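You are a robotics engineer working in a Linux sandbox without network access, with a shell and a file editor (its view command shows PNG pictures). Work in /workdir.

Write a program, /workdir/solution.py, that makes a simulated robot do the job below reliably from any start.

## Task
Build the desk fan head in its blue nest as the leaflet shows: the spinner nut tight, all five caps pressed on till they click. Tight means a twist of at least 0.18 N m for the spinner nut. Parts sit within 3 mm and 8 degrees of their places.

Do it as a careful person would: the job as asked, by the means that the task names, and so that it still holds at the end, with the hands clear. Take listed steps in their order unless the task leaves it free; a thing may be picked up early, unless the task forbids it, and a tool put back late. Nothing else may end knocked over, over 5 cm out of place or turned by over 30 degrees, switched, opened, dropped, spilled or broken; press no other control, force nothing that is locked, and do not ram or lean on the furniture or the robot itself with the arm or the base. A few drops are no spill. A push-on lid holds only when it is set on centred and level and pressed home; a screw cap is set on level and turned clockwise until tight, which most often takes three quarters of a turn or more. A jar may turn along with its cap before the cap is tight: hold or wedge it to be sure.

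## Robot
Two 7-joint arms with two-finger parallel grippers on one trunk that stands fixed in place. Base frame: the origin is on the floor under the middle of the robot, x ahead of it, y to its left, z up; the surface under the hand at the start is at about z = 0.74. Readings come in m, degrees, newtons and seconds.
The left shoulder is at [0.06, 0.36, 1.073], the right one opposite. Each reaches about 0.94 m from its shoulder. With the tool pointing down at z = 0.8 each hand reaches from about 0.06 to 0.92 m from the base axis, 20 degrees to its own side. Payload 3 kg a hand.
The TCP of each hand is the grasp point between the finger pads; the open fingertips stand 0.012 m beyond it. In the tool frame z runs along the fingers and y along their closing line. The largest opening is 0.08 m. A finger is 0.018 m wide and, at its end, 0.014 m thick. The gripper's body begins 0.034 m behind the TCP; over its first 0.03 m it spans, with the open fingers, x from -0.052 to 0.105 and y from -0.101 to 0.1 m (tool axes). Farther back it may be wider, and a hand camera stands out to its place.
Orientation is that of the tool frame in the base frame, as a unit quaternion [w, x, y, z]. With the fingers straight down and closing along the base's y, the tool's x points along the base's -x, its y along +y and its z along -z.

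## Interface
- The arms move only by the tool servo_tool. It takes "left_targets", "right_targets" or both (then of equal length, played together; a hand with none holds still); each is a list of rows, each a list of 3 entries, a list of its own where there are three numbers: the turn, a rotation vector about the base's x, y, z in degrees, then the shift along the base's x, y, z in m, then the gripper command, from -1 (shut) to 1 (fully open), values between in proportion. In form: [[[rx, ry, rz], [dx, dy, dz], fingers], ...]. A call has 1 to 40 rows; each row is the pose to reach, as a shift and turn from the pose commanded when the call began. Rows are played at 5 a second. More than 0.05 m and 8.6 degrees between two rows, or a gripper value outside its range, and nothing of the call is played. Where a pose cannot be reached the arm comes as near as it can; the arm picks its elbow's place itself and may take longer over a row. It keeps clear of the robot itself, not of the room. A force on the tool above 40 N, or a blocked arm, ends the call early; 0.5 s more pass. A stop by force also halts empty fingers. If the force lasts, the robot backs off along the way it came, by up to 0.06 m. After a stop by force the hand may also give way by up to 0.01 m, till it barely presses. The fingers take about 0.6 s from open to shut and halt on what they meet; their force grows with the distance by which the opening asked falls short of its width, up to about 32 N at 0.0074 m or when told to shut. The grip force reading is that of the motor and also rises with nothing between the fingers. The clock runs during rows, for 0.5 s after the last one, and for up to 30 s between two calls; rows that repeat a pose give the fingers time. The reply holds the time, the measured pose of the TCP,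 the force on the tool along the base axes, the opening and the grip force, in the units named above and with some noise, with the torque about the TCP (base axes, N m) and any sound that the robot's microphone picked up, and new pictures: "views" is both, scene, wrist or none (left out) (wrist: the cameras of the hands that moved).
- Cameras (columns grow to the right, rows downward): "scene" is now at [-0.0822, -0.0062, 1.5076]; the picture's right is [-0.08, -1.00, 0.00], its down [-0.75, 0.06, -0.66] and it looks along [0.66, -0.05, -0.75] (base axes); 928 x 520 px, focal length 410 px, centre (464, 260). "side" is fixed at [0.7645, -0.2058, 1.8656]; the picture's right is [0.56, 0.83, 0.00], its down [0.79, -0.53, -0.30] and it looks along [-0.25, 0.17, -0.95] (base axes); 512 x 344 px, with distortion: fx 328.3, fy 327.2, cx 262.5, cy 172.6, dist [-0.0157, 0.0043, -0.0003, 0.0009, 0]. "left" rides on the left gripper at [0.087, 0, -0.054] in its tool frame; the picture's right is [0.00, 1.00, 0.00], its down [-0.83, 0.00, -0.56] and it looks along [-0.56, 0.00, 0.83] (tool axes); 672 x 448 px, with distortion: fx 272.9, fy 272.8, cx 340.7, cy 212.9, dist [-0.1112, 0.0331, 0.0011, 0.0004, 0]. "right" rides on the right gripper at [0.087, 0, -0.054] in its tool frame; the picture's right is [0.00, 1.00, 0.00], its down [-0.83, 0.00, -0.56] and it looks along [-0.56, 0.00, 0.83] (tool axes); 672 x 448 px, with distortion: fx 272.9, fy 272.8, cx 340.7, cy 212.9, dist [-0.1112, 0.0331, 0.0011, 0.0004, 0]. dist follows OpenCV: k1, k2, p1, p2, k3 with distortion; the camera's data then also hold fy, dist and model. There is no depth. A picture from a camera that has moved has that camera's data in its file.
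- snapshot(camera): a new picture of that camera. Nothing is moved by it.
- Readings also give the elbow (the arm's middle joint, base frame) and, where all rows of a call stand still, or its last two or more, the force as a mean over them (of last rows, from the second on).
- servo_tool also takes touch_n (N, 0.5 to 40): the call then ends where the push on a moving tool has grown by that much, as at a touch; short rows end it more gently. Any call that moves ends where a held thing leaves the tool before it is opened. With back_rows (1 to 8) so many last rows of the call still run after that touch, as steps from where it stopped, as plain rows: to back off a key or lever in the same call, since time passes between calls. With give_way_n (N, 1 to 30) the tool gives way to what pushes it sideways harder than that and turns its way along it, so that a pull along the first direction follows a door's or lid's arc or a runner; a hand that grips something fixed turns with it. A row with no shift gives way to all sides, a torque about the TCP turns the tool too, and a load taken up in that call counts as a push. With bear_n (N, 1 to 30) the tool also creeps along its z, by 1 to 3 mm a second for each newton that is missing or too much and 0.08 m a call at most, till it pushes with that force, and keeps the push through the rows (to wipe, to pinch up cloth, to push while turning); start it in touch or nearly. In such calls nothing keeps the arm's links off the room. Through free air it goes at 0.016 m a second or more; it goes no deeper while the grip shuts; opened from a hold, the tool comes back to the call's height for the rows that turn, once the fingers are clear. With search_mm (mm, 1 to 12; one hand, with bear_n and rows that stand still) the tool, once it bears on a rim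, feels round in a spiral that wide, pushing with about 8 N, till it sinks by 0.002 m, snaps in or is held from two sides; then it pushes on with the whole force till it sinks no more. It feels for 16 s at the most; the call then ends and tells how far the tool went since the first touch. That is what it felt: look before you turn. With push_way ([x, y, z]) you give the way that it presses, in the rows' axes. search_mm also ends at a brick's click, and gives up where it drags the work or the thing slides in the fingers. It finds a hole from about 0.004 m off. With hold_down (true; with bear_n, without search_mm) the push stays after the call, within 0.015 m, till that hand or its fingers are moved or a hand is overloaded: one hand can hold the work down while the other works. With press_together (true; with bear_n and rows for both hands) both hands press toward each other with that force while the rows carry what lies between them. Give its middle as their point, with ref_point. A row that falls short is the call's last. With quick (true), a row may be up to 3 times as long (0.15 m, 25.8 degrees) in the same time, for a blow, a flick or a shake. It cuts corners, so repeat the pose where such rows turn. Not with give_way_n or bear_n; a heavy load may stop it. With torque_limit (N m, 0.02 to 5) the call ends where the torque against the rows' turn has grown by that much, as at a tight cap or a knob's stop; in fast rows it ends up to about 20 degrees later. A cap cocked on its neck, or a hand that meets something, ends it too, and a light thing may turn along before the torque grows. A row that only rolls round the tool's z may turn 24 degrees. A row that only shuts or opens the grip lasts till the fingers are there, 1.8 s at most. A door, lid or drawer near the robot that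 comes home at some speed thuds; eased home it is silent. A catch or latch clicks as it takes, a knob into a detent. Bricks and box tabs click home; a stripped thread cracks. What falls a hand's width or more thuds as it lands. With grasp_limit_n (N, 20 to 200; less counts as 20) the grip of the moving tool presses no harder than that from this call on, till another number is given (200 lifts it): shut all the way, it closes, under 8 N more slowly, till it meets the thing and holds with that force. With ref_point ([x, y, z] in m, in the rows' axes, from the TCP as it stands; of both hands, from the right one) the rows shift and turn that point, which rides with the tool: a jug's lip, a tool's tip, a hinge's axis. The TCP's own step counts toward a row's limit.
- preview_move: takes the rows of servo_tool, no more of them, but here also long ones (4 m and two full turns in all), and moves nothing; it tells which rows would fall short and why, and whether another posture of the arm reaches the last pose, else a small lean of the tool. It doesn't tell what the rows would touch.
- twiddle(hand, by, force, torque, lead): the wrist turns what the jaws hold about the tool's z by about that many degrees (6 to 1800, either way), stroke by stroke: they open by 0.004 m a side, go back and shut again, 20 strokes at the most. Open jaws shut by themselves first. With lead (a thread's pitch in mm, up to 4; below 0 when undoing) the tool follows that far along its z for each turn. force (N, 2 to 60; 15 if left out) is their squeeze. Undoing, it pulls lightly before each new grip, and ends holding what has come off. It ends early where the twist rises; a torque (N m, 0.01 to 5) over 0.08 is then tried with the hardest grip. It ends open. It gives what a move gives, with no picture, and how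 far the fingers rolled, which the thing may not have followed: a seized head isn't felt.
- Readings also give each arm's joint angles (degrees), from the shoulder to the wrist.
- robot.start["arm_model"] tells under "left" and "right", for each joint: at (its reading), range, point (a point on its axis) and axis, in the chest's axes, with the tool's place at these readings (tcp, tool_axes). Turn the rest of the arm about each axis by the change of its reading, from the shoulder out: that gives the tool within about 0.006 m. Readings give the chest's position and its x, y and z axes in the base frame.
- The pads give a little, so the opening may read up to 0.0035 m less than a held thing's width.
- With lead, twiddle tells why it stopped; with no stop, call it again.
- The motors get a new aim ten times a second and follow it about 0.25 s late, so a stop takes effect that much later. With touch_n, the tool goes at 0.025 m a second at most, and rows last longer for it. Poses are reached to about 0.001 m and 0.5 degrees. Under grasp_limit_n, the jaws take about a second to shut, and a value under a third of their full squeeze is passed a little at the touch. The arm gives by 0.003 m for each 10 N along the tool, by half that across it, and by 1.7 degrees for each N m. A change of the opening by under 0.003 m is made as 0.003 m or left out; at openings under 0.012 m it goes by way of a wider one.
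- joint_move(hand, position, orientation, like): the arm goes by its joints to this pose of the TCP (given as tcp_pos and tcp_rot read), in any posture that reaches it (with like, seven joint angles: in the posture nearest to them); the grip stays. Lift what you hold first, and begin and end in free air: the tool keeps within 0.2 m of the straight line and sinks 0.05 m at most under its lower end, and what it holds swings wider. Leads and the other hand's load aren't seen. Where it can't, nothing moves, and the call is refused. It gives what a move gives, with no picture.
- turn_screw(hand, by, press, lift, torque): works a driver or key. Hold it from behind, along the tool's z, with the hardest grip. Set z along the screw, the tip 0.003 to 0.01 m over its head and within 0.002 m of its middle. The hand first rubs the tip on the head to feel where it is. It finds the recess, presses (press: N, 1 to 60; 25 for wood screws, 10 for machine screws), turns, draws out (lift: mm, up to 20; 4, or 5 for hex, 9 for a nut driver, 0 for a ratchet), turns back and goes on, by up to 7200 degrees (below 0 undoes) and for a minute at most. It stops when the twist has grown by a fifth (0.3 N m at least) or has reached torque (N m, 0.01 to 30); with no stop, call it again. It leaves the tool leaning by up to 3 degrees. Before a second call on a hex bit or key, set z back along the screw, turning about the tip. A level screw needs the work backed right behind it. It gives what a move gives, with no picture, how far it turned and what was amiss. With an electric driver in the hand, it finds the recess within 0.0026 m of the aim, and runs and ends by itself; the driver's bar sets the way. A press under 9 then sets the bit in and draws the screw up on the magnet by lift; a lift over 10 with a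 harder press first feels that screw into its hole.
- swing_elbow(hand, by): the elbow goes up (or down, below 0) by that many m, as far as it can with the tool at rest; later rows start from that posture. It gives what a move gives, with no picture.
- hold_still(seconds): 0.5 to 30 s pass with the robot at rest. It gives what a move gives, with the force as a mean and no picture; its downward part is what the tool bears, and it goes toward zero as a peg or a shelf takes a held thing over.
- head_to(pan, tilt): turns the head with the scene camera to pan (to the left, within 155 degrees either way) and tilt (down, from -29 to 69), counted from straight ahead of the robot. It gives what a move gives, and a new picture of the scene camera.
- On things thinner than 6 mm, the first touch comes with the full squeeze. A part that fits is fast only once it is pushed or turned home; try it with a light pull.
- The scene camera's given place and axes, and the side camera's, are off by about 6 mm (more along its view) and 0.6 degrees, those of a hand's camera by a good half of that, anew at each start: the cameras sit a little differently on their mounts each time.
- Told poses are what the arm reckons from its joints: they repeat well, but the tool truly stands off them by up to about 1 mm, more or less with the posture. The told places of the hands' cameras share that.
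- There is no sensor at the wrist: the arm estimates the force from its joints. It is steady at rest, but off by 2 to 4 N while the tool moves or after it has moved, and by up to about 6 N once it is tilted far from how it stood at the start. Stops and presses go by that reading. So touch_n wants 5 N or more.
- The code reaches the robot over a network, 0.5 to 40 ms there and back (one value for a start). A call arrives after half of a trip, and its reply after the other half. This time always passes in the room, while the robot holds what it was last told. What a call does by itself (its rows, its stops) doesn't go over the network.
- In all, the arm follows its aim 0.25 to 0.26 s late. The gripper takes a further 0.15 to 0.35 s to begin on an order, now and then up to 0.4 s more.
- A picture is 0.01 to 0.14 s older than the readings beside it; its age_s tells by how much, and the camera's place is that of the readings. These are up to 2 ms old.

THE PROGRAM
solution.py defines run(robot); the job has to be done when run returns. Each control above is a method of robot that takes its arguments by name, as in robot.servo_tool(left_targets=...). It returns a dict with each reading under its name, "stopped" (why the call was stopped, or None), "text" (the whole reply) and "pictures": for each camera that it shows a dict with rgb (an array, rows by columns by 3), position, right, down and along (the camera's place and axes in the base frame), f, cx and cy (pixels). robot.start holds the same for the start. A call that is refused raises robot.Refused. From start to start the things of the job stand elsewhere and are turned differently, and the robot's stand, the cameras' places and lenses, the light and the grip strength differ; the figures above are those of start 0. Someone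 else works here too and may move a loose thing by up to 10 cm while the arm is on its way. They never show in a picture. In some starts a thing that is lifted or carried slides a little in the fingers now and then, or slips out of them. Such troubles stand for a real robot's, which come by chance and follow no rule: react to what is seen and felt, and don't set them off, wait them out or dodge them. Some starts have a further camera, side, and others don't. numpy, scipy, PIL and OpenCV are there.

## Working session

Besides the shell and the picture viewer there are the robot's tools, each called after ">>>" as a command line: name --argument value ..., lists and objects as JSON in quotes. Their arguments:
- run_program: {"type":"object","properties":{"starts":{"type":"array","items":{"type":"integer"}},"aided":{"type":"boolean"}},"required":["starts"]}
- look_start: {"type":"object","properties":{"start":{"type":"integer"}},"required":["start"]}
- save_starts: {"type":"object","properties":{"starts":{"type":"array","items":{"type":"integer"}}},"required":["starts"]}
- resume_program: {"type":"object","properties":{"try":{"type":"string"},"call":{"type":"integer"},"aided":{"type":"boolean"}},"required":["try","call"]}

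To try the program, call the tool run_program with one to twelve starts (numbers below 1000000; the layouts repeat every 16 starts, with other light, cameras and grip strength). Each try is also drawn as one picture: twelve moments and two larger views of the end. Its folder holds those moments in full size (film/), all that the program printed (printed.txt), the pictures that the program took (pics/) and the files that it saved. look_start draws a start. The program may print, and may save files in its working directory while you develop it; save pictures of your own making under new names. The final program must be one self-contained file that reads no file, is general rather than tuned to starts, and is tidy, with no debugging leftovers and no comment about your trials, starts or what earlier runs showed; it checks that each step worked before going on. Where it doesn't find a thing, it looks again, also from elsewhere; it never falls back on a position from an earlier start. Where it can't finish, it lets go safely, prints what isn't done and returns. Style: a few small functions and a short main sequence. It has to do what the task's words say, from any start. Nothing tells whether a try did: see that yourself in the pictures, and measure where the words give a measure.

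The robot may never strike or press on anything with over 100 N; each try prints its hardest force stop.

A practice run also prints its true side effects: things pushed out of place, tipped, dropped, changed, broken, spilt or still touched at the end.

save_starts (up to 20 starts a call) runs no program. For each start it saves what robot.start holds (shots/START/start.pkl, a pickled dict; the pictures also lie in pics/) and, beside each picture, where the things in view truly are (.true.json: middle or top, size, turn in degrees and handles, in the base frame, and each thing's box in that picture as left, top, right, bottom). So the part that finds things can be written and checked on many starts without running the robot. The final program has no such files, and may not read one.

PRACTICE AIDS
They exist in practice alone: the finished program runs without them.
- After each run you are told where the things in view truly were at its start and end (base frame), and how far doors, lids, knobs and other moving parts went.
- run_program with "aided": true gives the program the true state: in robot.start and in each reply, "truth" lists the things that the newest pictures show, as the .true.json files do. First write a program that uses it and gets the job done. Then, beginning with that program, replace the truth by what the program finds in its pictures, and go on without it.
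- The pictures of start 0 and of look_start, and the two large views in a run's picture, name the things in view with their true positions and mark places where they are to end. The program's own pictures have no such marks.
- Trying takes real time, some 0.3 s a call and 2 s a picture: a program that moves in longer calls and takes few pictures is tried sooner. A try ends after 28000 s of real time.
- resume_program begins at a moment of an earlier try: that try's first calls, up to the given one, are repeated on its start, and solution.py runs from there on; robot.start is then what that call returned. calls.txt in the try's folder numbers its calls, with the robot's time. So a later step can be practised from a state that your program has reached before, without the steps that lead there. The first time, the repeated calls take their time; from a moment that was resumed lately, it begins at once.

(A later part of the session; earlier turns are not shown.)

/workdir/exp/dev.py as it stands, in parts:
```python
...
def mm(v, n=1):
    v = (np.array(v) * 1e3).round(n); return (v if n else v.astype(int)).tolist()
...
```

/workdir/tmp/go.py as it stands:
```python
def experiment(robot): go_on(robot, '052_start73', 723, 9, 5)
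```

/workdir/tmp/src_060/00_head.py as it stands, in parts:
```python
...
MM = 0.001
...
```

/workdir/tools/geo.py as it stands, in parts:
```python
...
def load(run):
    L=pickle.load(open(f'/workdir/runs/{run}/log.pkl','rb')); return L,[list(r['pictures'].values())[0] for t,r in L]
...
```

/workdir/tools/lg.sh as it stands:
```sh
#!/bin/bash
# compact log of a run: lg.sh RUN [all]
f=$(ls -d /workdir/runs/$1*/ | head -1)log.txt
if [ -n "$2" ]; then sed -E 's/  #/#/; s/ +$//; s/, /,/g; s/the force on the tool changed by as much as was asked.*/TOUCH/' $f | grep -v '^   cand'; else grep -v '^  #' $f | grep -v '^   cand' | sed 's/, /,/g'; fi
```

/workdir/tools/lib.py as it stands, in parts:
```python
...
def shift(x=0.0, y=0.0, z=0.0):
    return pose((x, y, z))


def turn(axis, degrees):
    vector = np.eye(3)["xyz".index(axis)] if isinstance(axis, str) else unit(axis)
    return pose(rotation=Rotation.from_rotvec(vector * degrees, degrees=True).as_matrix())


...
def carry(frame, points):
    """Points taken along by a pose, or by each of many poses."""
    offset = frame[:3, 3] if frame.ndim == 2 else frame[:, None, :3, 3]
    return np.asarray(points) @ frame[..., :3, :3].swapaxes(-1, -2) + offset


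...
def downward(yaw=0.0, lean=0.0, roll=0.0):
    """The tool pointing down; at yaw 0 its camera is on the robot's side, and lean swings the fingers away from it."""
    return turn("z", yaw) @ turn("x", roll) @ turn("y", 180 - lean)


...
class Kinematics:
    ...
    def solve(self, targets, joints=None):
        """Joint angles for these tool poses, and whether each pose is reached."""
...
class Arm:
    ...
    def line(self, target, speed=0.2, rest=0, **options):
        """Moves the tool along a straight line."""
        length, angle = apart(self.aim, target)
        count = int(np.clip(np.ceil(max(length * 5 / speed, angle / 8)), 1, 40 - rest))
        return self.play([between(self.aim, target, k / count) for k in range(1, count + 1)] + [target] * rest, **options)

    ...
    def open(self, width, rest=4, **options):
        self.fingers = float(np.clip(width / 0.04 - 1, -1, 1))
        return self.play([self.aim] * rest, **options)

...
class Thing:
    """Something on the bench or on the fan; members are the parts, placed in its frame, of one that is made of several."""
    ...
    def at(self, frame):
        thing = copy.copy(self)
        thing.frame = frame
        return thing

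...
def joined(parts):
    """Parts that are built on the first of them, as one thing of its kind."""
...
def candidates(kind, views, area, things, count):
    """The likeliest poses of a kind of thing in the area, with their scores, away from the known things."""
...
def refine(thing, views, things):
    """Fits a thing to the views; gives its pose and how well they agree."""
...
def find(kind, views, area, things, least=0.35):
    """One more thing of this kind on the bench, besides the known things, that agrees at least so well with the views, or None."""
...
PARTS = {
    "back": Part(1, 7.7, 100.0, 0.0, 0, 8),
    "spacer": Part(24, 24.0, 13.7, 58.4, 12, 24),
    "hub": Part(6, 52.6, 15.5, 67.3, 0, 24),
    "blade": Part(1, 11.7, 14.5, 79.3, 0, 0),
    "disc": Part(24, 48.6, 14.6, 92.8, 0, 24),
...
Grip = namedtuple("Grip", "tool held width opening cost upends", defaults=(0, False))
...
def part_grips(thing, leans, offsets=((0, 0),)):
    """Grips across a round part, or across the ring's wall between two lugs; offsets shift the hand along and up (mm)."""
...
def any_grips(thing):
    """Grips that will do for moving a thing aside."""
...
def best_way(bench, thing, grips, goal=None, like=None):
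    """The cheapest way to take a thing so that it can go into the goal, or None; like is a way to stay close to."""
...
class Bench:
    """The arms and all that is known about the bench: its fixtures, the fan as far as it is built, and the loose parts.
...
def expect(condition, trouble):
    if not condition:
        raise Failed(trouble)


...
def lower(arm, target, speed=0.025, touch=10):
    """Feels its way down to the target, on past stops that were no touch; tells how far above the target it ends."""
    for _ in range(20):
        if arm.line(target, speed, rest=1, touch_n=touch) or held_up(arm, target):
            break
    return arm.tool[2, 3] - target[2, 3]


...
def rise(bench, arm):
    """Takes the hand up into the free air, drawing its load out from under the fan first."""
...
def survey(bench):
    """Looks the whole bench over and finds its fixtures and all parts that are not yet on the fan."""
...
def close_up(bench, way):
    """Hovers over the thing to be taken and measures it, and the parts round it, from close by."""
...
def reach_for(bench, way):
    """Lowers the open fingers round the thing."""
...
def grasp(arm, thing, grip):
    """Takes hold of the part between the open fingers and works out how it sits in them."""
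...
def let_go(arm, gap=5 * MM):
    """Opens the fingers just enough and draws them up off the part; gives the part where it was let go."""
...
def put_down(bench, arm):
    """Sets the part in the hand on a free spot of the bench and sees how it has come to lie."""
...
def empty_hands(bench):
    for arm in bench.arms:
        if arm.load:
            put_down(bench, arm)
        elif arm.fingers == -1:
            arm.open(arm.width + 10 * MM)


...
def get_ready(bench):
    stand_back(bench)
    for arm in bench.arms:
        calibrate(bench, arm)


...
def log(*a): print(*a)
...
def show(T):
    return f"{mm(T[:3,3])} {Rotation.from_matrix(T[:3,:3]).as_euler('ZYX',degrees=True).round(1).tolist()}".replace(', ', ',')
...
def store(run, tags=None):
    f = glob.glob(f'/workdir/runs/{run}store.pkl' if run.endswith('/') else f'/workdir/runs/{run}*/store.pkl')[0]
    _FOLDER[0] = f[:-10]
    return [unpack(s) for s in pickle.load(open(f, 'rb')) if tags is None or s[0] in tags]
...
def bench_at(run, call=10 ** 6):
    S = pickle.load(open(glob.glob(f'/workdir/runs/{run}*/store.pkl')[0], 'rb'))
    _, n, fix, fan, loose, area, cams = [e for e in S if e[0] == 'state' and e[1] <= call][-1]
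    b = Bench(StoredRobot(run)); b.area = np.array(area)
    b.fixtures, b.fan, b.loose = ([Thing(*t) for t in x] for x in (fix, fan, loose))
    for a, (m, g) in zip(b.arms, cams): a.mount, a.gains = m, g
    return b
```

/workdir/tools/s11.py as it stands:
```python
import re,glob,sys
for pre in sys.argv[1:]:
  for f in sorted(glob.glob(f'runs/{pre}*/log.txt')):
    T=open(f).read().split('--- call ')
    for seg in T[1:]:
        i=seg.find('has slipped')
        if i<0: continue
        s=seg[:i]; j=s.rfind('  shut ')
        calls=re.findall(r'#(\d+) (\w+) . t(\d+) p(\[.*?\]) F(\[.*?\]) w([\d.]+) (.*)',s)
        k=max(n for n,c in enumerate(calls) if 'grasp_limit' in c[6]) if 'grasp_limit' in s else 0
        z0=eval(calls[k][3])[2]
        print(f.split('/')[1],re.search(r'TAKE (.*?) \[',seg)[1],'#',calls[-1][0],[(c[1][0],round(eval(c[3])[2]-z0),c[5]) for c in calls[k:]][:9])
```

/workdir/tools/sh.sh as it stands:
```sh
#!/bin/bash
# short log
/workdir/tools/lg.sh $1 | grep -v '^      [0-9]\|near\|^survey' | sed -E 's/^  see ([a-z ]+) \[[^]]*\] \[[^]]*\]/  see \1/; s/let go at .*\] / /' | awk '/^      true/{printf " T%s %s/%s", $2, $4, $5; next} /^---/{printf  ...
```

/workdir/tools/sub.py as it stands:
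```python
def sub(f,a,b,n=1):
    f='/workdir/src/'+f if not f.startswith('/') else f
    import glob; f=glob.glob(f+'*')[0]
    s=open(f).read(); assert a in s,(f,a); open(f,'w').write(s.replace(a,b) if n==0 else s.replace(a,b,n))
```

```bash
cd /workdir/tools && cat sub.py && python3 - <<'E'
from sub import sub
sub('20', '''        self.robot, self.side, self.fingers, self.load, self.snapped, self.refused = robot, side, 1.0, None, False, []
''', '''        self.robot, self.side, self.fingers, self.opening = robot, side, 1.0, WIDE
        self.load, self.snapped, self.refused = None, False, []
''')
sub('20', '''    """One arm with its gripper and camera. tool is the measured pose, aim the commanded one, load the part in the hand."""
''', '''    """One arm with its gripper and camera.

    tool is the measured pose, aim the commanded one, load the part in the hand, opening how far the fingers were last opened.
    """
''')
sub('20', '''        self.fingers = float(np.clip(width / 0.04 - 1, -1, 1))
''', '''        self.fingers, self.opening = float(np.clip(2 * width / WIDE - 1, -1, 1)), width or self.opening
''')
sub('60', '''    def cloud(self):
        return carry(self.frame, self.points)
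''', '''    def has(self, kind):
        return any(member.kind == kind for member in self.members)

    def cloud(self):
        return carry(self.frame, self.points)
''')
sub('74', '''    kinds, whole = {member.kind for member in thing.members}, PARTS[thing.kind]
    if "nut" in kinds:
        top = PARTS["guard" if "stud cap" in kinds else "nut"]
        return whole._replace(width=top.width, grasp=top.seat + top.grasp)
    return whole._replace(grasp=115.5 if "disc" in kinds else 107.5 if "blade" in kinds else whole.grasp)
''', '''    whole = PARTS[thing.kind]
    if thing.has("nut"):
        top = PARTS["guard" if thing.has("stud cap") else "nut"]
        return whole._replace(width=top.width, grasp=top.seat + top.grasp)
    return whole._replace(grasp=115.5 if thing.has("disc") else 107.5 if thing.has("blade") else whole.grasp)
''')
sub('70', '''    "leaflet": (cream, 4,''', '''    "closed fan": (dark, 98, rim_sign, 2, range(-45, 45, 3)),
    "leaflet": (cream, 4,''')
sub('70', ''' + [frame @ shift(z=-8.5 * MM)] * (kind == "back"):''', ':')
sub('70', '''def find_askew(''', '''def find_fan(fan, views, area, things):
    """The fan that was lifted out of its nest, where it now stands, on the bench or in the nest again, or None."""
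    places = candidates("closed fan" if fan.has("guard") else "back", views, area, things, 3)
    fits = [refine(fan.at(frame @ shift(z=depth * MM)), views, things) for frame, _ in places for depth in (-8.5, 0)]
    frame, agreement = max(fits, key=lambda entry: entry[1], default=(None, 0))
    log('  fan', [(show(f), round(a, 2)) for f, a in fits])  # dev
    return fan.at(frame) if agreement > 0.35 else None


def find_askew(''')
sub('80', '''    thing = find(kind, views, area, things) if kind == "back" else find(kind, views, area, things, 0.52) or find_askew(kind, views, area, things)
    expect(thing, f"the {kind} is not to be seen")
    return bench.lifted.at(thing.frame) if kind == "back" else thing
''', '''    if kind == "back":
        thing = find_fan(bench.lifted, views, area, things)
    else:
        thing = find(kind, views, area, things, 0.52) or find_askew(kind, views, area, things)
    expect(thing, f"the {kind} is not to be seen")
    return thing
''')
sub('80', 'bench.arms[side].open(80 * MM)', 'bench.arms[side].open(WIDE)')
sub('80', 'Grip(None, None, 0, 80 * MM)', 'Grip(None, None, 0, WIDE)')
sub('85', '''    if arm.load.kind == "back":
        turned''', '''    if arm.load.kind == "back" and not arm.load.has("ring"):
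        turned''')
sub('90', '''def empty_hands(bench):
    for arm in bench.arms:
        if arm.load:
            put_down(bench, arm)
        elif arm.fingers == -1:
            arm.open(arm.width + 10 * MM)
''', '''def empty_hands(bench):
    """Puts down what the hands hold and opens them wide, so that no part stays hanging between the fingers."""
    for arm in bench.arms:
        if arm.load:
            put_down(bench, arm)
        arm.open(arm.opening)
        rise(bench, arm)
        arm.open(WIDE)
''')
E
cat ../src/00_head.py
```

```text
def sub(f,a,b,n=1):
    f='/workdir/src/'+f if not f.startswith('/') else f
    import glob; f=glob.glob(f+'*')[0]
    s=open(f).read(); assert a in s,(f,a); open(f,'w').write(s.replace(a,b) if n==0 else s.replace(a,b,n))
"""Builds the desk fan head in its nest. Lengths are in metres, angles in degrees, poses are 4 x 4 matrices."""
import copy
import itertools
from collections import namedtuple

import cv2
import numpy as np
from scipy.spatial import cKDTree
from scipy.spatial.transform import Rotation

MM = 0.001
TABLE = 0.74
TRAVEL = 0.99

# The parts in the leaflet's order, and how many there are of each.
COUNTS = {"back": 1, "spacer": 1, "hub": 1, "blade": 6, "disc": 1, "nut": 1, "ring": 1, "guard": 1, "stud cap": 4, "centre cap": 1}


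class Failed(Exception):
    """A step did not work out."""
```

```bash
cd /workdir && sed -i 's/^TRAVEL = 0.99$/TRAVEL = 0.99\nWIDE = 0.08/' src/00_head.py && cat build.sh && ./build.sh exp/dev.py && cd tools && cat > v1.py <<'E'
from lib import *
import lib
for run,c0,lo,hi in (('060_start81',1444,1562,9999),('060_start84',883,900,984),('060_start84',883,1200,1557),('060_start81',0,0,0)):
    b=bench_at(run,c0+5)
    J=joined(b.fan) if b.fan else None
    if run=='060_start84':
        b=bench_at(run,796); J=joined(b.fan)
    if not hi: break
    for s in store(run,['survey']):
        if lo<s[1][0].call<hi:
            t=find_fan(J,s[1],b.area+(-.01,.01),b.fixtures)
            print(run,s[1][0].call,t and show(t.frame))
E
python3 v1.py 2>&1 | cut -c1-330
```

```text
#!/bin/bash
# ./build.sh exp/dev.py : development build ; ./build.sh : final build
cd /workdir
if [ -n "$1" ]; then cat src/*.py "$@" > solution.py; else cat src/*.py | grep -v '# dev$' > solution.py; fi
cat src/*.py > tools/lib.py
cat tools/offline_tail.py >> tools/lib.py
python3 -c "import ast;ast.parse(open('solution.py').read())"
python3 -m pyflakes solution.py 2>/dev/null | head
  fan [('[748.5,-544.7,731.0] [0.6,-0.0,0.0]', np.float64(0.66)), ('[749.0,-546.4,737.1] [-0.0,0.0,0.0]', np.float64(0.38)), ('[747.8,-657.7,732.6] [-0.9,0.0,-0.0]', np.float64(0.18)), ('[748.3,-657.5,740.2] [-0.6,-0.0,0.0]', np.float64(0.17)), ('[955.9,-784.1,731.4] [1.2,-0.0,0.0]', np.float64(0.04)), ('[957.6,-782.1,741.6] [-0
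060_start81 1567 [748.5,-544.7,731.0] [0.6,-0.0,0.0]
  fan [('[748.7,-545.2,730.9] [0.6,-0.0,0.0]', np.float64(0.66)), ('[748.8,-545.3,735.3] [0.5,-0.0,-0.0]', np.float64(0.45)), ('[767.5,-657.0,729.3] [11.6,-0.0,-0.0]', np.float64(0.17)), ('[767.7,-656.7,739.5] [11.4,-0.0,0.0]', np.float64(0.15)), ('[747.9,-600.8,730.7] [6.0,0.0,-0.0]', np.float64(0.23)), ('[747.4,-601.2,738.3] [
060_start81 1635 [748.7,-545.2,730.9] [0.6,-0.0,0.0]
  fan [('[748.4,-545.1,731.4] [0.7,-0.0,0.0]', np.float64(0.65)), ('[748.9,-546.0,734.7] [0.4,-0.0,-0.0]', np.float64(0.43)), ('[964.1,366.4,731.1] [0.4,-0.0,0.0]', np.float64(0.03)), ('[964.9,366.1,736.3] [-0.9,-0.0,0.0]', np.float64(0.03)), ('[756.4,-658.8,730.2] [3.5,-0.0,0.0]', np.float64(0.17)), ('[754.1,-658.4,739.2] [2.2,
060_start81 1657 [748.4,-545.1,731.4] [0.7,-0.0,0.0]
  fan [('[748.2,-545.2,730.9] [0.8,-0.0,0.0]', np.float64(0.65)), ('[748.3,-545.1,731.7] [0.9,-0.0,-0.0]', np.float64(0.64)), ('[753.3,-584.0,728.4] [23.0,-0.0,-0.0]', np.float64(0.26)), ('[753.9,-583.1,740.6] [22.9,0.0,-0.0]', np.float64(0.24)), ('[765.8,-607.8,730.6] [5.8,0.0,0.0]', np.float64(0.2)), ('[765.7,-608.2,738.6] [5.
060_start81 1679 [748.2,-545.2,730.9] [0.8,-0.0,0.0]
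  fan [('[748.3,-544.9,731.2] [0.7,-0.0,0.0]', np.float64(0.64)), ('[748.4,-544.8,731.5] [0.7,-0.0,0.0]', np.float64(0.64)), ('[769.3,-655.7,732.3] [9.8,0.0,-0.0]', np.float64(0.17)), ('[767.2,-654.9,741.2] [8.2,0.0,0.0]', np.float64(0.17)), ('[715.9,-586.1,732.3] [-21.2,-0.0,-0.0]', np.float64(0.24)), ('[715.9,-585.1,739.8] [-2
060_start81 1701 [748.4,-544.8,731.5] [0.7,-0.0,0.0]
  fan [('[748.4,-545.2,730.6] [0.6,-0.0,0.0]', np.float64(0.63)), ('[748.8,-545.1,733.2] [0.6,-0.0,-0.0]', np.float64(0.51)), ('[999.7,363.6,731.3] [-0.3,-0.0,-0.0]', np.float64(0.04)), ('[997.5,362.0,739.6] [-1.3,0.0,-0.0]', np.float64(0.03)), ('[743.8,436.2,728.1] [-42.2,-0.0,-0.0]', np.float64(0.03)), ('[745.1,437.4,738.8] [-
060_start81 1723 [748.4,-545.2,730.6] [0.6,-0.0,0.0]
  fan [('[748.2,-545.0,730.9] [0.8,-0.0,0.0]', np.float64(0.63)), ('[748.5,-544.8,732.1] [0.8,-0.0,-0.0]', np.float64(0.63)), ('[986.4,371.8,727.7] [4.5,0.0,-0.0]', np.float64(0.03)), ('[981.7,370.0,744.7] [3.7,-0.0,-0.0]', np.float64(0.03)), ('[961.6,-785.6,728.3] [2.9,0.0,0.0]', np.float64(0.04)), ('[961.7,-782.9,742.9] [5.7,0
060_start81 1758 [748.2,-545.0,730.9] [0.8,-0.0,0.0]
  fan [('[748.4,-545.1,731.3] [0.6,-0.0,0.0]', np.float64(0.64)), ('[748.5,-544.7,732.5] [0.8,-0.0,0.0]', np.float64(0.64)), ('[731.0,430.1,728.6] [-40.9,0.0,0.0]', np.float64(0.03)), ('[734.3,428.1,743.2] [-41.2,0.0,0.0]', np.float64(0.03)), ('[656.0,-665.6,732.3] [-3.4,-0.0,-0.0]', np.float64(0.08)), ('[655.5,-665.4,739.7] [-1
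060_start81 1793 [748.4,-545.1,731.3] [0.6,-0.0,0.0]
  fan [('[748.2,-545.3,730.5] [0.7,-0.0,-0.0]', np.float64(0.63)), ('[748.6,-545.0,732.8] [0.7,-0.0,-0.0]', np.float64(0.57)), ('[729.0,-610.5,729.6] [-3.7,-0.0,0.0]', np.float64(0.22)), ('[730.6,-609.5,740.8] [-2.3,-0.0,-0.0]', np.float64(0.19)), ('[978.7,-786.2,732.5] [3.1,0.0,0.0]', np.float64(0.03)), ('[979.5,-786.8,740.5] [
060_start81 1828 [748.2,-545.3,730.5] [0.7,-0.0,-0.0]
  fan [('[748.3,-545.4,730.8] [0.8,-0.0,0.0]', np.float64(0.65)), ('[748.5,-545.2,732.4] [0.6,-0.0,-0.0]', np.float64(0.59)), ('[759.8,-653.6,732.7] [2.8,-0.0,-0.0]', np.float64(0.15)), ('[758.4,-653.4,738.8] [3.1,0.0,-0.0]', np.float64(0.14)), ('[743.8,-599.9,734.5] [5.6,-0.0,-0.0]', np.float64(0.26)), ('[743.1,-603.7,736.9] [7
060_start81 1850 [748.3,-545.4,730.8] [0.8,-0.0,0.0]
  fan [('[748.1,-545.3,731.5] [0.8,-0.0,0.0]', np.float64(0.63)), ('[748.6,-545.3,734.0] [1.1,-0.0,-0.0]', np.float64(0.5)), ('[729.4,429.6,727.4] [-45.6,0.0,0.0]', np.float64(0.02)), ('[730.0,428.9,741.7] [-44.2,-0.0,-0.0]', np.float64(0.02)), ('[717.8,-586.0,730.6] [-21.4,-0.0,-0.0]', np.float64(0.24)), ('[717.4,-585.6,739.4] 
060_start81 1872 [748.1,-545.3,731.5] [0.8,-0.0,0.0]
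  fan [('[748.2,-545.7,730.2] [9.1,-0.0,0.0]', np.float64(0.52)), ('[748.3,-545.2,735.1] [6.7,-0.0,0.0]', np.float64(0.39)), ('[733.7,-732.9,729.8] [43.7,-0.0,0.0]', np.float64(0.04)), ('[735.9,-728.6,740.3] [39.5,0.0,-0.0]', np.float64(0.04)), ('[752.4,-572.2,731.8] [20.0,-0.0,-0.0]', np.float64(0.3)), ('[752.1,-571.5,739.4] [2
060_start81 1894 [748.2,-545.7,730.2] [9.1,-0.0,0.0]
  fan [('[623.4,404.5,730.9] [0.5,0.0,-0.0]', np.float64(0.63)), ('[624.4,404.5,733.1] [0.5,0.0,0.0]', np.float64(0.53)), ('[384.4,198.3,731.6] [24.7,0.0,0.0]', np.float64(0.06)), ('[382.0,196.4,741.6] [27.1,0.0,0.0]', np.float64(0.05)), ('[643.2,449.9,731.4] [-3.8,0.0,0.0]', np.float64(0.25)), ('[642.7,449.6,740.8] [-2.4,-0.0,-
060_start84 925 [623.4,404.5,730.9] [0.5,0.0,-0.0]
  fan [('[637.4,419.9,730.6] [-3.1,0.0,-0.0]', np.float64(0.65)), ('[638.4,419.0,732.6] [-4.4,-0.0,-0.0]', np.float64(0.57)), ('[391.6,231.3,730.1] [37.5,0.0,0.0]', np.float64(0.07)), ('[394.5,232.4,739.0] [35.9,0.0,-0.0]', np.float64(0.06)), ('[648.5,445.9,731.9] [-0.6,-0.0,-0.0]', np.float64(0.34)), ('[649.0,446.4,740.3] [-0.9
060_start84 1294 [637.4,419.9,730.6] [-3.1,0.0,-0.0]
  fan [('[641.0,419.3,730.7] [-0.9,0.0,0.0]', np.float64(0.59)), ('[642.7,419.8,737.1] [-0.7,-0.0,0.0]', np.float64(0.38)), ('[410.6,212.1,731.9] [-44.0,0.0,0.0]', np.float64(0.1)), ('[411.1,211.8,737.0] [-43.3,0.0,0.0]', np.float64(0.09)), ('[794.5,451.8,734.6] [-5.5,-0.0,0.0]', np.float64(0.09)), ('[795.2,449.7,741.1] [-5.9,0.
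060_start84 1406 [641.0,419.3,730.7] [-0.9,0.0,0.0]
  fan [('[623.9,403.6,730.9] [0.2,0.0,0.0]', np.float64(0.65)), ('[621.1,402.9,739.9] [-0.2,-0.0,-0.0]', np.float64(0.42)), ('[660.4,438.1,731.2] [3.3,-0.0,0.0]', np.float64(0.24)), ('[660.6,437.8,739.6] [2.7,0.0,-0.0]', np.float64(0.22)), ('[392.7,164.5,731.7] [-34.5,-0.0,-0.0]', np.float64(0.07)), ('[393.4,164.9,741.7] [-37.8,
060_start84 1500 [623.9,403.6,730.9] [0.2,0.0,0.0]
Traceback (most recent call last):
  File "/workdir/tools/v1.py", line 4, in <module>
    b=bench_at(run,c0+5)
  File "/workdir/tools/lib.py", line 2089, in bench_at
    _, n, fix, fan, loose, area, cams = [e for e in S if e[0] == 'state' and e[1] <= call][-1]
                                        ~~~~~~~~~~~~~~~~~~~~~~~~~~~~~~~~~~~~~~~~~~~~~~~~~~^^^^
IndexError: list index out of range
```

```bash
cd /workdir && cat > exp/k1.py <<'E'
def experiment(robot):
    b = Bench(robot); get_ready(b); survey(b)
    for rep in range(3):
      for lean in (-24, 24, -32, 32, -16, 0):
        try:
            t = [t for t in b.loose if t.kind == 'guard'][0]
            w = best_way(b, t, part_grips(t, [lean]))
            if not w: continue
            close_up(b, w); w = best_way(b, t, part_grips(t, [lean]), like=w)
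            A = w.arm; reach_for(b, w); grasp(A, w.thing.at(w.frame), w.grip); T = A.aim
            A.line(shift(z=15 * MM) @ T, 0.04); w1 = A.width
            A.line(shift(z=40 * MM) @ T, 0.1); w2 = A.width
            log('G', lean, mm(w1), mm(w2)); print('G', lean, mm(w1), mm(w2))
            if w2 > 0.03: lower(A, T, touch=6); let_go(A)
            else: A.load = None; A.open(0.05)
        except Failed as e:
            log('FAILED', e); empty_hands(b); survey(b)
E
./build.sh exp/dev.py exp/k1.py
```

```text
(no output)
```

>>> run_program --starts '[81,80]' --aided true

```text
start 81: the program ran to its end; ended at 409 s after 248 calls; force stops 0; side effects: none; picture: runs/061_start81/film.png
truly, at the start (base frame, m): spacer ring middle [0.635, -0.235, 0.744], turned 126.0 degrees; impeller hub middle [0.752, -0.407, 0.746], turned 137.0 degrees; fan blade middle [0.621, 0.215, 0.769], turned 0.0 degrees; fan blade middle [0.715, 0.306, 0.748], turned -159.0 degrees; fan blade middle [0.546, -0.054, 0.746], turned 115.0 degrees; fan blade middle [0.685, 0.11, 0.748], turned -69.0 degrees; fan blade middle [0.705, 0.213, 0.748], turned 178.0 degrees; fan blade middle [0.745, -0.039, 0.748], turned -66.0 degrees; clamp disc middle [0.815, -0.603, 0.744], turned 159.0 degrees; rim ring middle [0.86, 0.105, 0.755], turned -93.0 degrees; wire front guard middle [0.909, -0.371, 0.759], turned -94.0 degrees; spinner nut middle [0.654, -0.66, 0.748], turned -158.0 degrees; stud cap middle [0.64, -0.15, 0.747], turned -42.0 degrees; stud cap middle [0.887, -0.171, 0.747], turned -71.0 degrees; stud cap middle [0.587, -0.178, 0.747], turned -46.0 degrees; stud cap middle [0.581, -0.363, 0.747], turned -15.0 degrees
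truly, at the end (base frame, m): spacer ring middle [0.635, -0.235, 0.744], turned 126.0 degrees; impeller hub middle [0.752, -0.407, 0.746], turned 137.0 degrees; fan blade middle [0.621, 0.215, 0.769], turned 0.0 degrees; fan blade middle [0.715, 0.306, 0.748], turned -159.0 degrees; fan blade middle [0.546, -0.054, 0.746], turned 115.0 degrees; fan blade middle [0.685, 0.11, 0.748], turned -69.0 degrees; fan blade middle [0.705, 0.213, 0.748], turned 178.0 degrees; fan blade middle [0.745, -0.039, 0.748], turned -66.0 degrees; clamp disc middle [0.815, -0.603, 0.744], turned 159.0 degrees; rim ring middle [0.86, 0.105, 0.755], turned -93.0 degrees; wire front guard middle [0.922, -0.461, 0.759], turned -93.0 degrees; spinner nut middle [0.654, -0.66, 0.748], turned -158.0 degrees; stud cap middle [0.64, -0.15, 0.747], turned -42.0 degrees; stud cap middle [0.587, -0.178, 0.747], turned -46.0 degrees; stud cap middle [0.581, -0.363, 0.747], turned -15.0 degrees; centre cap middle [0.641, -0.415, 0.745], turned -172.0 degrees
G -24 35.0 35.0
G 24 35.0 35.0
G 32 35.0 35.0
G -32 35.0 35.0
G 32 35.0 35.0
G -32 35.0 35.0
G 32 35.0 35.0

start 80: the program ran to its end; ended at 752 s after 482 calls; force stops 0; side effects: none; picture: runs/061_start80/film.png
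truly, at the start (base frame, m): spacer ring middle [0.434, -0.072, 0.744], turned -28.0 degrees; impeller hub middle [0.46, -0.312, 0.746], turned 11.0 degrees; fan blade middle [0.483, 0.357, 0.752], turned -51.0 degrees; fan blade middle [0.471, 0.265, 0.769], turned 0.0 degrees; fan blade middle [0.471, 0.215, 0.769], turned 0.0 degrees; fan blade middle [0.471, 0.165, 0.769], turned 0.0 degrees; fan blade middle [0.471, 0.115, 0.769], turned 0.0 degrees; fan blade middle [0.512, -0.211, 0.748], turned 132.0 degrees; clamp disc middle [0.484, -0.549, 0.744], turned -75.0 degrees; rim ring middle [0.705, 0.139, 0.755], turned -102.0 degrees; wire front guard middle [0.685, -0.282, 0.759], turned 89.0 degrees; spinner nut middle [0.468, -0.382, 0.748], turned -65.0 degrees; stud cap middle [0.548, 0.099, 0.747], turned -74.0 degrees; stud cap middle [0.404, -0.192, 0.747], turned 44.0 degrees; stud cap middle [0.484, -0.1, 0.747], turned 122.0 degrees; stud cap middle [0.56, -0.311, 0.747], turned 62.0 degrees
truly, at the end (base frame, m): spacer ring middle [0.434, -0.072, 0.744], turned -28.0 degrees; impeller hub middle [0.46, -0.312, 0.746], turned 11.0 degrees; fan blade middle [0.483, 0.357, 0.752], turned -51.0 degrees; fan blade middle [0.471, 0.265, 0.769], turned 0.0 degrees; fan blade middle [0.471, 0.215, 0.769], turned 0.0 degrees; fan blade middle [0.471, 0.165, 0.769], turned 0.0 degrees; fan blade middle [0.471, 0.115, 0.769], turned 0.0 degrees; fan blade middle [0.512, -0.211, 0.748], turned 132.0 degrees; clamp disc middle [0.484, -0.549, 0.744], turned -75.0 degrees; rim ring middle [0.705, 0.139, 0.755], turned -102.0 degrees; wire front guard middle [0.683, -0.281, 0.759], turned 94.0 degrees; spinner nut middle [0.468, -0.382, 0.748], turned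 -65.0 degrees; stud cap middle [0.548, 0.099, 0.747], turned -74.0 degrees; stud cap middle [0.404, -0.192, 0.747], turned 44.0 degrees; stud cap middle [0.484, -0.1, 0.747], turned 122.0 degrees; stud cap middle [0.56, -0.311, 0.747], turned 62.0 degrees
G -24 35.0 35.0
G 24 35.0 35.0
G -32 35.0 35.0
G 32 35.0 35.0
G -16 35.0 35.0
G 0 35.0 35.0
G -24 35.0 35.0
G 24 35.0 35.0
G -32 35.0 35.0
G 32 35.0 35.0
G -16 35.0 35.0
G 0 35.0 35.0
G -24 35.0 35.0
G 24 35.0 35.0
G -32 35.0 35.0
G 32 35.0 35.0
G -16 34.8 35.2
G 0 34.8 34.8
```

```bash
cd /workdir && cat tools/go.sh && tools/go.sh 060_start81 '1469, None, 12'
```

```text
#!/bin/bash
cd /workdir; echo "def experiment(robot): go_on(robot, '$1', $2)" > tmp/go.py; ./build.sh exp/dev.py tmp/go.py
```

>>> resume_program --try "060_start81" --call 1469 --aided true

```text
start 81: the program ran to its end; ended at 3595 s after 502 calls; force stops 0; side effects: none; picture: runs/062_start81/film.png
truly, at the start (base frame, m): spacer ring middle [0.635, -0.235, 0.744], turned 126.0 degrees; impeller hub middle [0.752, -0.407, 0.746], turned 137.0 degrees; fan blade middle [0.621, 0.215, 0.769], turned 0.0 degrees; fan blade middle [0.715, 0.306, 0.748], turned -159.0 degrees; fan blade middle [0.546, -0.054, 0.746], turned 115.0 degrees; fan blade middle [0.685, 0.11, 0.748], turned -69.0 degrees; fan blade middle [0.705, 0.213, 0.748], turned 178.0 degrees; fan blade middle [0.745, -0.039, 0.748], turned -66.0 degrees; clamp disc middle [0.815, -0.603, 0.744], turned 159.0 degrees; rim ring middle [0.86, 0.105, 0.755], turned -93.0 degrees; wire front guard middle [0.909, -0.371, 0.759], turned -94.0 degrees; spinner nut middle [0.654, -0.66, 0.748], turned -158.0 degrees; stud cap middle [0.64, -0.15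, 0.747], turned -42.0 degrees; stud cap middle [0.887, -0.171, 0.747], turned -71.0 degrees; stud cap middle [0.587, -0.178, 0.747], turned -46.0 degrees; stud cap middle [0.581, -0.363, 0.747], turned -15.0 degrees
truly, at the end (base frame, m): spacer ring middle [0.756, -0.17, 0.802], turned 107.0 degrees; impeller hub middle [0.755, -0.17, 0.813], turned -28.0 degrees; fan blade middle [0.792, -0.147, 0.826], turned 32.0 degrees; fan blade middle [0.717, -0.15, 0.826], turned 153.0 degrees; fan blade middle [0.753, -0.127, 0.826], turned 93.0 degrees; fan blade middle [0.719, -0.194, 0.826], turned -148.0 degrees; fan blade middle [0.757, -0.214, 0.826], turned -88.0 degrees; fan blade middle [0.794, -0.19, 0.826], turned -27.0 degrees; clamp disc middle [0.756, -0.171, 0.837], turned 95.0 degrees; rim ring middle [0.755, -0.17, 0.829], turned -90.0 degrees; wire front guard middle [0.756, -0.17, 0.863], turned 0.0 degrees; spinner nut middle [0.755, -0.17, 0.85], turned 127.0 degrees; stud cap middle [0.943, -0.381, 0.747], turned 124.0 degrees; stud cap middle [0.691, -0.106, 0.855], turned -105.0 degrees; stud cap middle [0.691, -0.234, 0.855], turned -150.0 degrees; centre cap middle [0.641, -0.415, 0.745], turned -172.0 degrees
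no stud cap can be taken
no stud cap can be taken
the stud cap has slipped out of the fingers
no stud cap can be taken
no stud cap can be taken
no stud cap can be taken
no stud cap can be taken
no stud cap can be taken
no stud cap can be taken
no stud cap can be taken
no stud cap can be taken
no stud cap can be taken
['stud cap', 'centre cap']
```

```bash
cd /workdir; tools/sh.sh 062_start81 | cut -c1-220 | head -50; python3 tools/s11.py 062
```

```text
 spot stud cap [804.7,-112.9,747.2] 0.93
 spot stud cap [810.7,-103.9,747.2] 0.27
 spot stud cap [808.9,-110.0,846.8] 0.2
 tracked stud cap [] 0 0
 tracked stud cap [] 0 0
 spot stud cap [804.9,-111.0,747.2] 0.31
 tracked stud cap [808.3,-115.1,745.2] [-27.7,89.6,-166.3] 0.44 3 T[-1.8,-0.2,-1.1] 90/90
FAILED no stud cap can be taken
 spot stud cap [807.7,-112.9,747.2] 1.0
 spot stud cap [804.0,-111.1,812.6] 0.25
 spot stud cap [803.7,-112.3,859.6] 0.23
 tracked stud cap [] 0 0
 spot stud cap [806.0,-112.1,747.2] 0.24
 tracked stud cap [808.6,-115.5,747.0] [-42.0,87.6,-177.8] 0.4 3 T[-0.3,-0.1,-0.6] 90/92
 spot stud cap [805.7,-110.3,747.2] 0.22
 tracked stud cap [800.0,-117.1,747.0] [-128.5,84.3,179.8] 0.4 3 T[-0.8,0.6,0.3] 90/96
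FAILED no stud cap can be taken
 spot stud cap [804.7,-112.9,747.2] 0.82
 spot stud cap [810.7,-121.9,747.2] 0.15
 spot stud cap [810.7,-103.9,747.2] 0.13
 tracked stud cap [] 0 0
 tracked stud cap [] 0 0
 tracked stud cap [] 0 0
#118 |TAKE back right 0.1 any None lean 0.0
 see back 0.55 0.54 3 [754.6,-169.8,738.9] [1.3,-0.0,-0.0] | shut 35.0 [33.5,38.0]
 load back [0.4,0.6,0.2] [0.0,-0.2,0.2] 0.53 w 35.0 tcp [-0.2,-0.2,140.0] [179.8,-0.1,-179.8] |PUT lean -0.1 | short 0.9
 lies [762.5,-560.3,731.1] [0.1,0.1,0.2] 1.0 1.0
 fan [('[763.8,-560.4,731.1] [-0.0,-0.0,0.0]',np.float64(0.66)),('[764.8,-561.2,735.2] [0.4,-0.0,-0.0]',np.float64(0.42)),('[777.8,-664.6,733.7] [6.5,-0.0,-0.0]',np.float64(0.18)),('[776.1,-667.2,738.1] [5.4,-0.0,0.0]',n
#175 |TAKE stud cap right 0.6 any None lean 6.0
 see stud cap 0.64 0.66 3 [799.9,-105.9,745.7] [-94.6,87.9,-50.1] T[-1.1,-0.8,-0.5] 90/89 | shut 13.7 [5.6,24.0] |PUT lean 0.0 | short 0.2 T[-0.9,-0.7,0.4] 90/91
 lies [799.4,-394.4,746.1] [86.4,74.0,-94.0] 0.07 -0.02
#206 |TAKE back right 0.1 setting nest lean 0.0
 see back 0.55 0.56 3 [762.6,-560.6,731.0] [0.0,-0.0,0.0] | shut 35.0 [33.5,38.0]
 load back [-0.1,-0.9,0.2] [-0.1,-0.2,-0.3] 0.53 w 35.0 tcp [0.4,0.3,140.0] [135.1,-0.4,180.0]
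 load back [-0.5,1.1,-0.1] [0.0,0.2,0.4] 0.53 w 35.0 tcp [0.4,0.2,140.1] [135.0,0.0,-179.9]
 base nest [0.3,1.2,0.0] [-0.2,-0.0,0.0] 0.67 3 0.0 | sink -0.8 [0.1,-0.1]
 seated back [0.9,-0.4,-1.4] [0.3,-0.1,-0.1] 0.56
#243 |TAKE stud cap right 4.2 any None lean -42.0
 see stud cap 0.81 0.81 3 [799.6,-394.4,745.7] [80.4,78.6,-99.0] T[-1.4,-0.6,0.6] 90/92 | shut 12.9 [5.6,24.0] |PUT lean 30.0
FAILED the stud cap has slipped out of the fingers
FAILED no stud cap can be taken
FAILED no stud cap can be taken
FAILED no stud cap can be taken
FAILED no stud cap can be taken
FAILED no stud cap can be taken
FAILED no stud cap can be taken
FAILED no stud cap can be taken
FAILED no stud cap can be taken
FAILED no stud cap can be taken
062_start81 stud cap right 4.2 any_grips None # 263 [('s', 0, '12.9'), ('s', 15, '12.9'), ('s', 234, '12.9'), ('j', 234, '0.0')]
```

```bash
cd /workdir && grep '^survey' runs/062_start81/log.txt | tail -3 | sed -E "s/.*'guard'/guard/" | cut -c1-400; grep 'cand stud' runs/062_start81/log.txt | tail -5;  cd tools; cat > v1.py <<'E'
from lib import *
b=bench_at('062_start81')
print(b.area,[(t.kind,show(t.frame)) for t in b.fixtures])
b.loose=[t for t in b.loose if t.kind!='stud cap']
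for x in (0.88,0.9,0.92,0.943,0.97,1.0):
  r=[]
  for yaw,p in ((0,0),(0,90),(20,90),(45,90),(70,90),(90,90)):
    t=Thing('stud cap',shift(x,-.381,.747)@turn('z',yaw)@turn('y',p)@shift(z=-.007))
    w=best_way(b,t,any_grips(t)); r.append(w and round(w.cost,1))
  print(x,r)
A=b.arms[1]
for lean in (0,12,24,36,48,60):
    xs=np.arange(.7,1.1,.01)
    print(lean,[ (xs[A.chain.solve([shift(x,-.38,.755)@downward(yaw,l) for x in xs])[1]].max(initial=0).round(2)) for yaw,l in ((180,-lean),(0,lean))])
E
python3 v1.py
```

```text
guard, [756, -170, 845]), ('stud cap', [692, -233, 849]), ('stud cap', [692, -106, 849]), ('stud cap', [819, -234, 849]), ('centre cap', [642, -415, 739]), ('stud cap', [946, -381, 740])]
guard, [756, -170, 845]), ('stud cap', [692, -233, 849]), ('stud cap', [692, -106, 849]), ('stud cap', [819, -234, 849]), ('centre cap', [642, -415, 739]), ('stud cap', [946, -382, 740])]
guard, [756, -170, 845]), ('stud cap', [692, -233, 849]), ('stud cap', [692, -106, 849]), ('stud cap', [819, -234, 849]), ('centre cap', [642, -415, 739]), ('stud cap', [946, -381, 740])]
   cand stud cap [945.9,-381.6,740.4] [0.0,0.0,0.0] 0.96 0.63
   cand stud cap [945.5,-381.3,740.2] [-0.0,0.0,0.0] 0.95 0.66
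   cand stud cap [945.8,-380.8,739.9] [-0.0,0.0,0.0] 0.96 0.64
   cand stud cap [946.0,-381.5,740.3] [-0.0,0.0,0.0] 0.94 0.62
   cand stud cap [945.7,-381.3,740.0] [-0.0,0.0,0.0] 0.95 0.67
[[ 0.53174082  1.05674082]
 [-0.77592093  0.42907907]] [('nest', '[754.9,-169.6,740.6] [0.0,-0.0,-0.0]'), ('leaflet', '[1018.7,-133.9,740.0] [0.0,0.0,0.0]'), ('rack', '[619.1,89.8,736.3] [-0.0,0.0,-0.0]')]
0.88 [np.float64(1.0), np.float64(10.0), np.float64(10.1), np.float64(8.9), np.float64(8.0), np.float64(8.0)]
0.9 [np.float64(1.8), np.float64(11.0), np.float64(11.2), np.float64(12.5), np.float64(8.7), np.float64(8.1)]
0.92 [np.float64(3.1), np.float64(12.3), np.float64(14.2), np.float64(15.4), np.float64(9.0), np.float64(9.0)]
0.943 [None, None, None, None, np.float64(10.3), None]
0.97 [None, None, None, None, None, None]
1.0 [None, None, None, None, None, None]
0 [np.float64(0.85), np.float64(0.85)]
12 [np.float64(0.89), np.float64(0.89)]
24 [np.float64(0.92), np.float64(0.92)]
36 [np.float64(0.93), np.float64(0.93)]
48 [np.float64(0.94), np.float64(0.94)]
60 [np.float64(0.93), np.float64(0.93)]
```

```bash
cd /workdir/tools && python3 - <<'E'
from sub import sub
sub('00','WIDE = 0.08\n','REACH = 0.94\nWIDE = 0.08\n')
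sub('80','''    """The poses by which a load that is near the bench's edge is taken further in, low enough not to bounce off if it falls."""
''','''    """The poses by which a load near the bench's edge or far off is taken further in, too low to bounce out of reach if it falls."""
''')
sub('80','''low + 0.19, high - (0, 0.19))''','''low + 0.19, np.array([REACH, high[1]]) - 0.19)''')
sub('76','''- radius / 2) - 0.74, 0))''','''- radius / 2) - 0.72, 0))''')
E
cd ..; ./build.sh exp/dev.py; rm -rf tmp/src_063; cp -r src tmp/src_063
```

```text
(no output)
```

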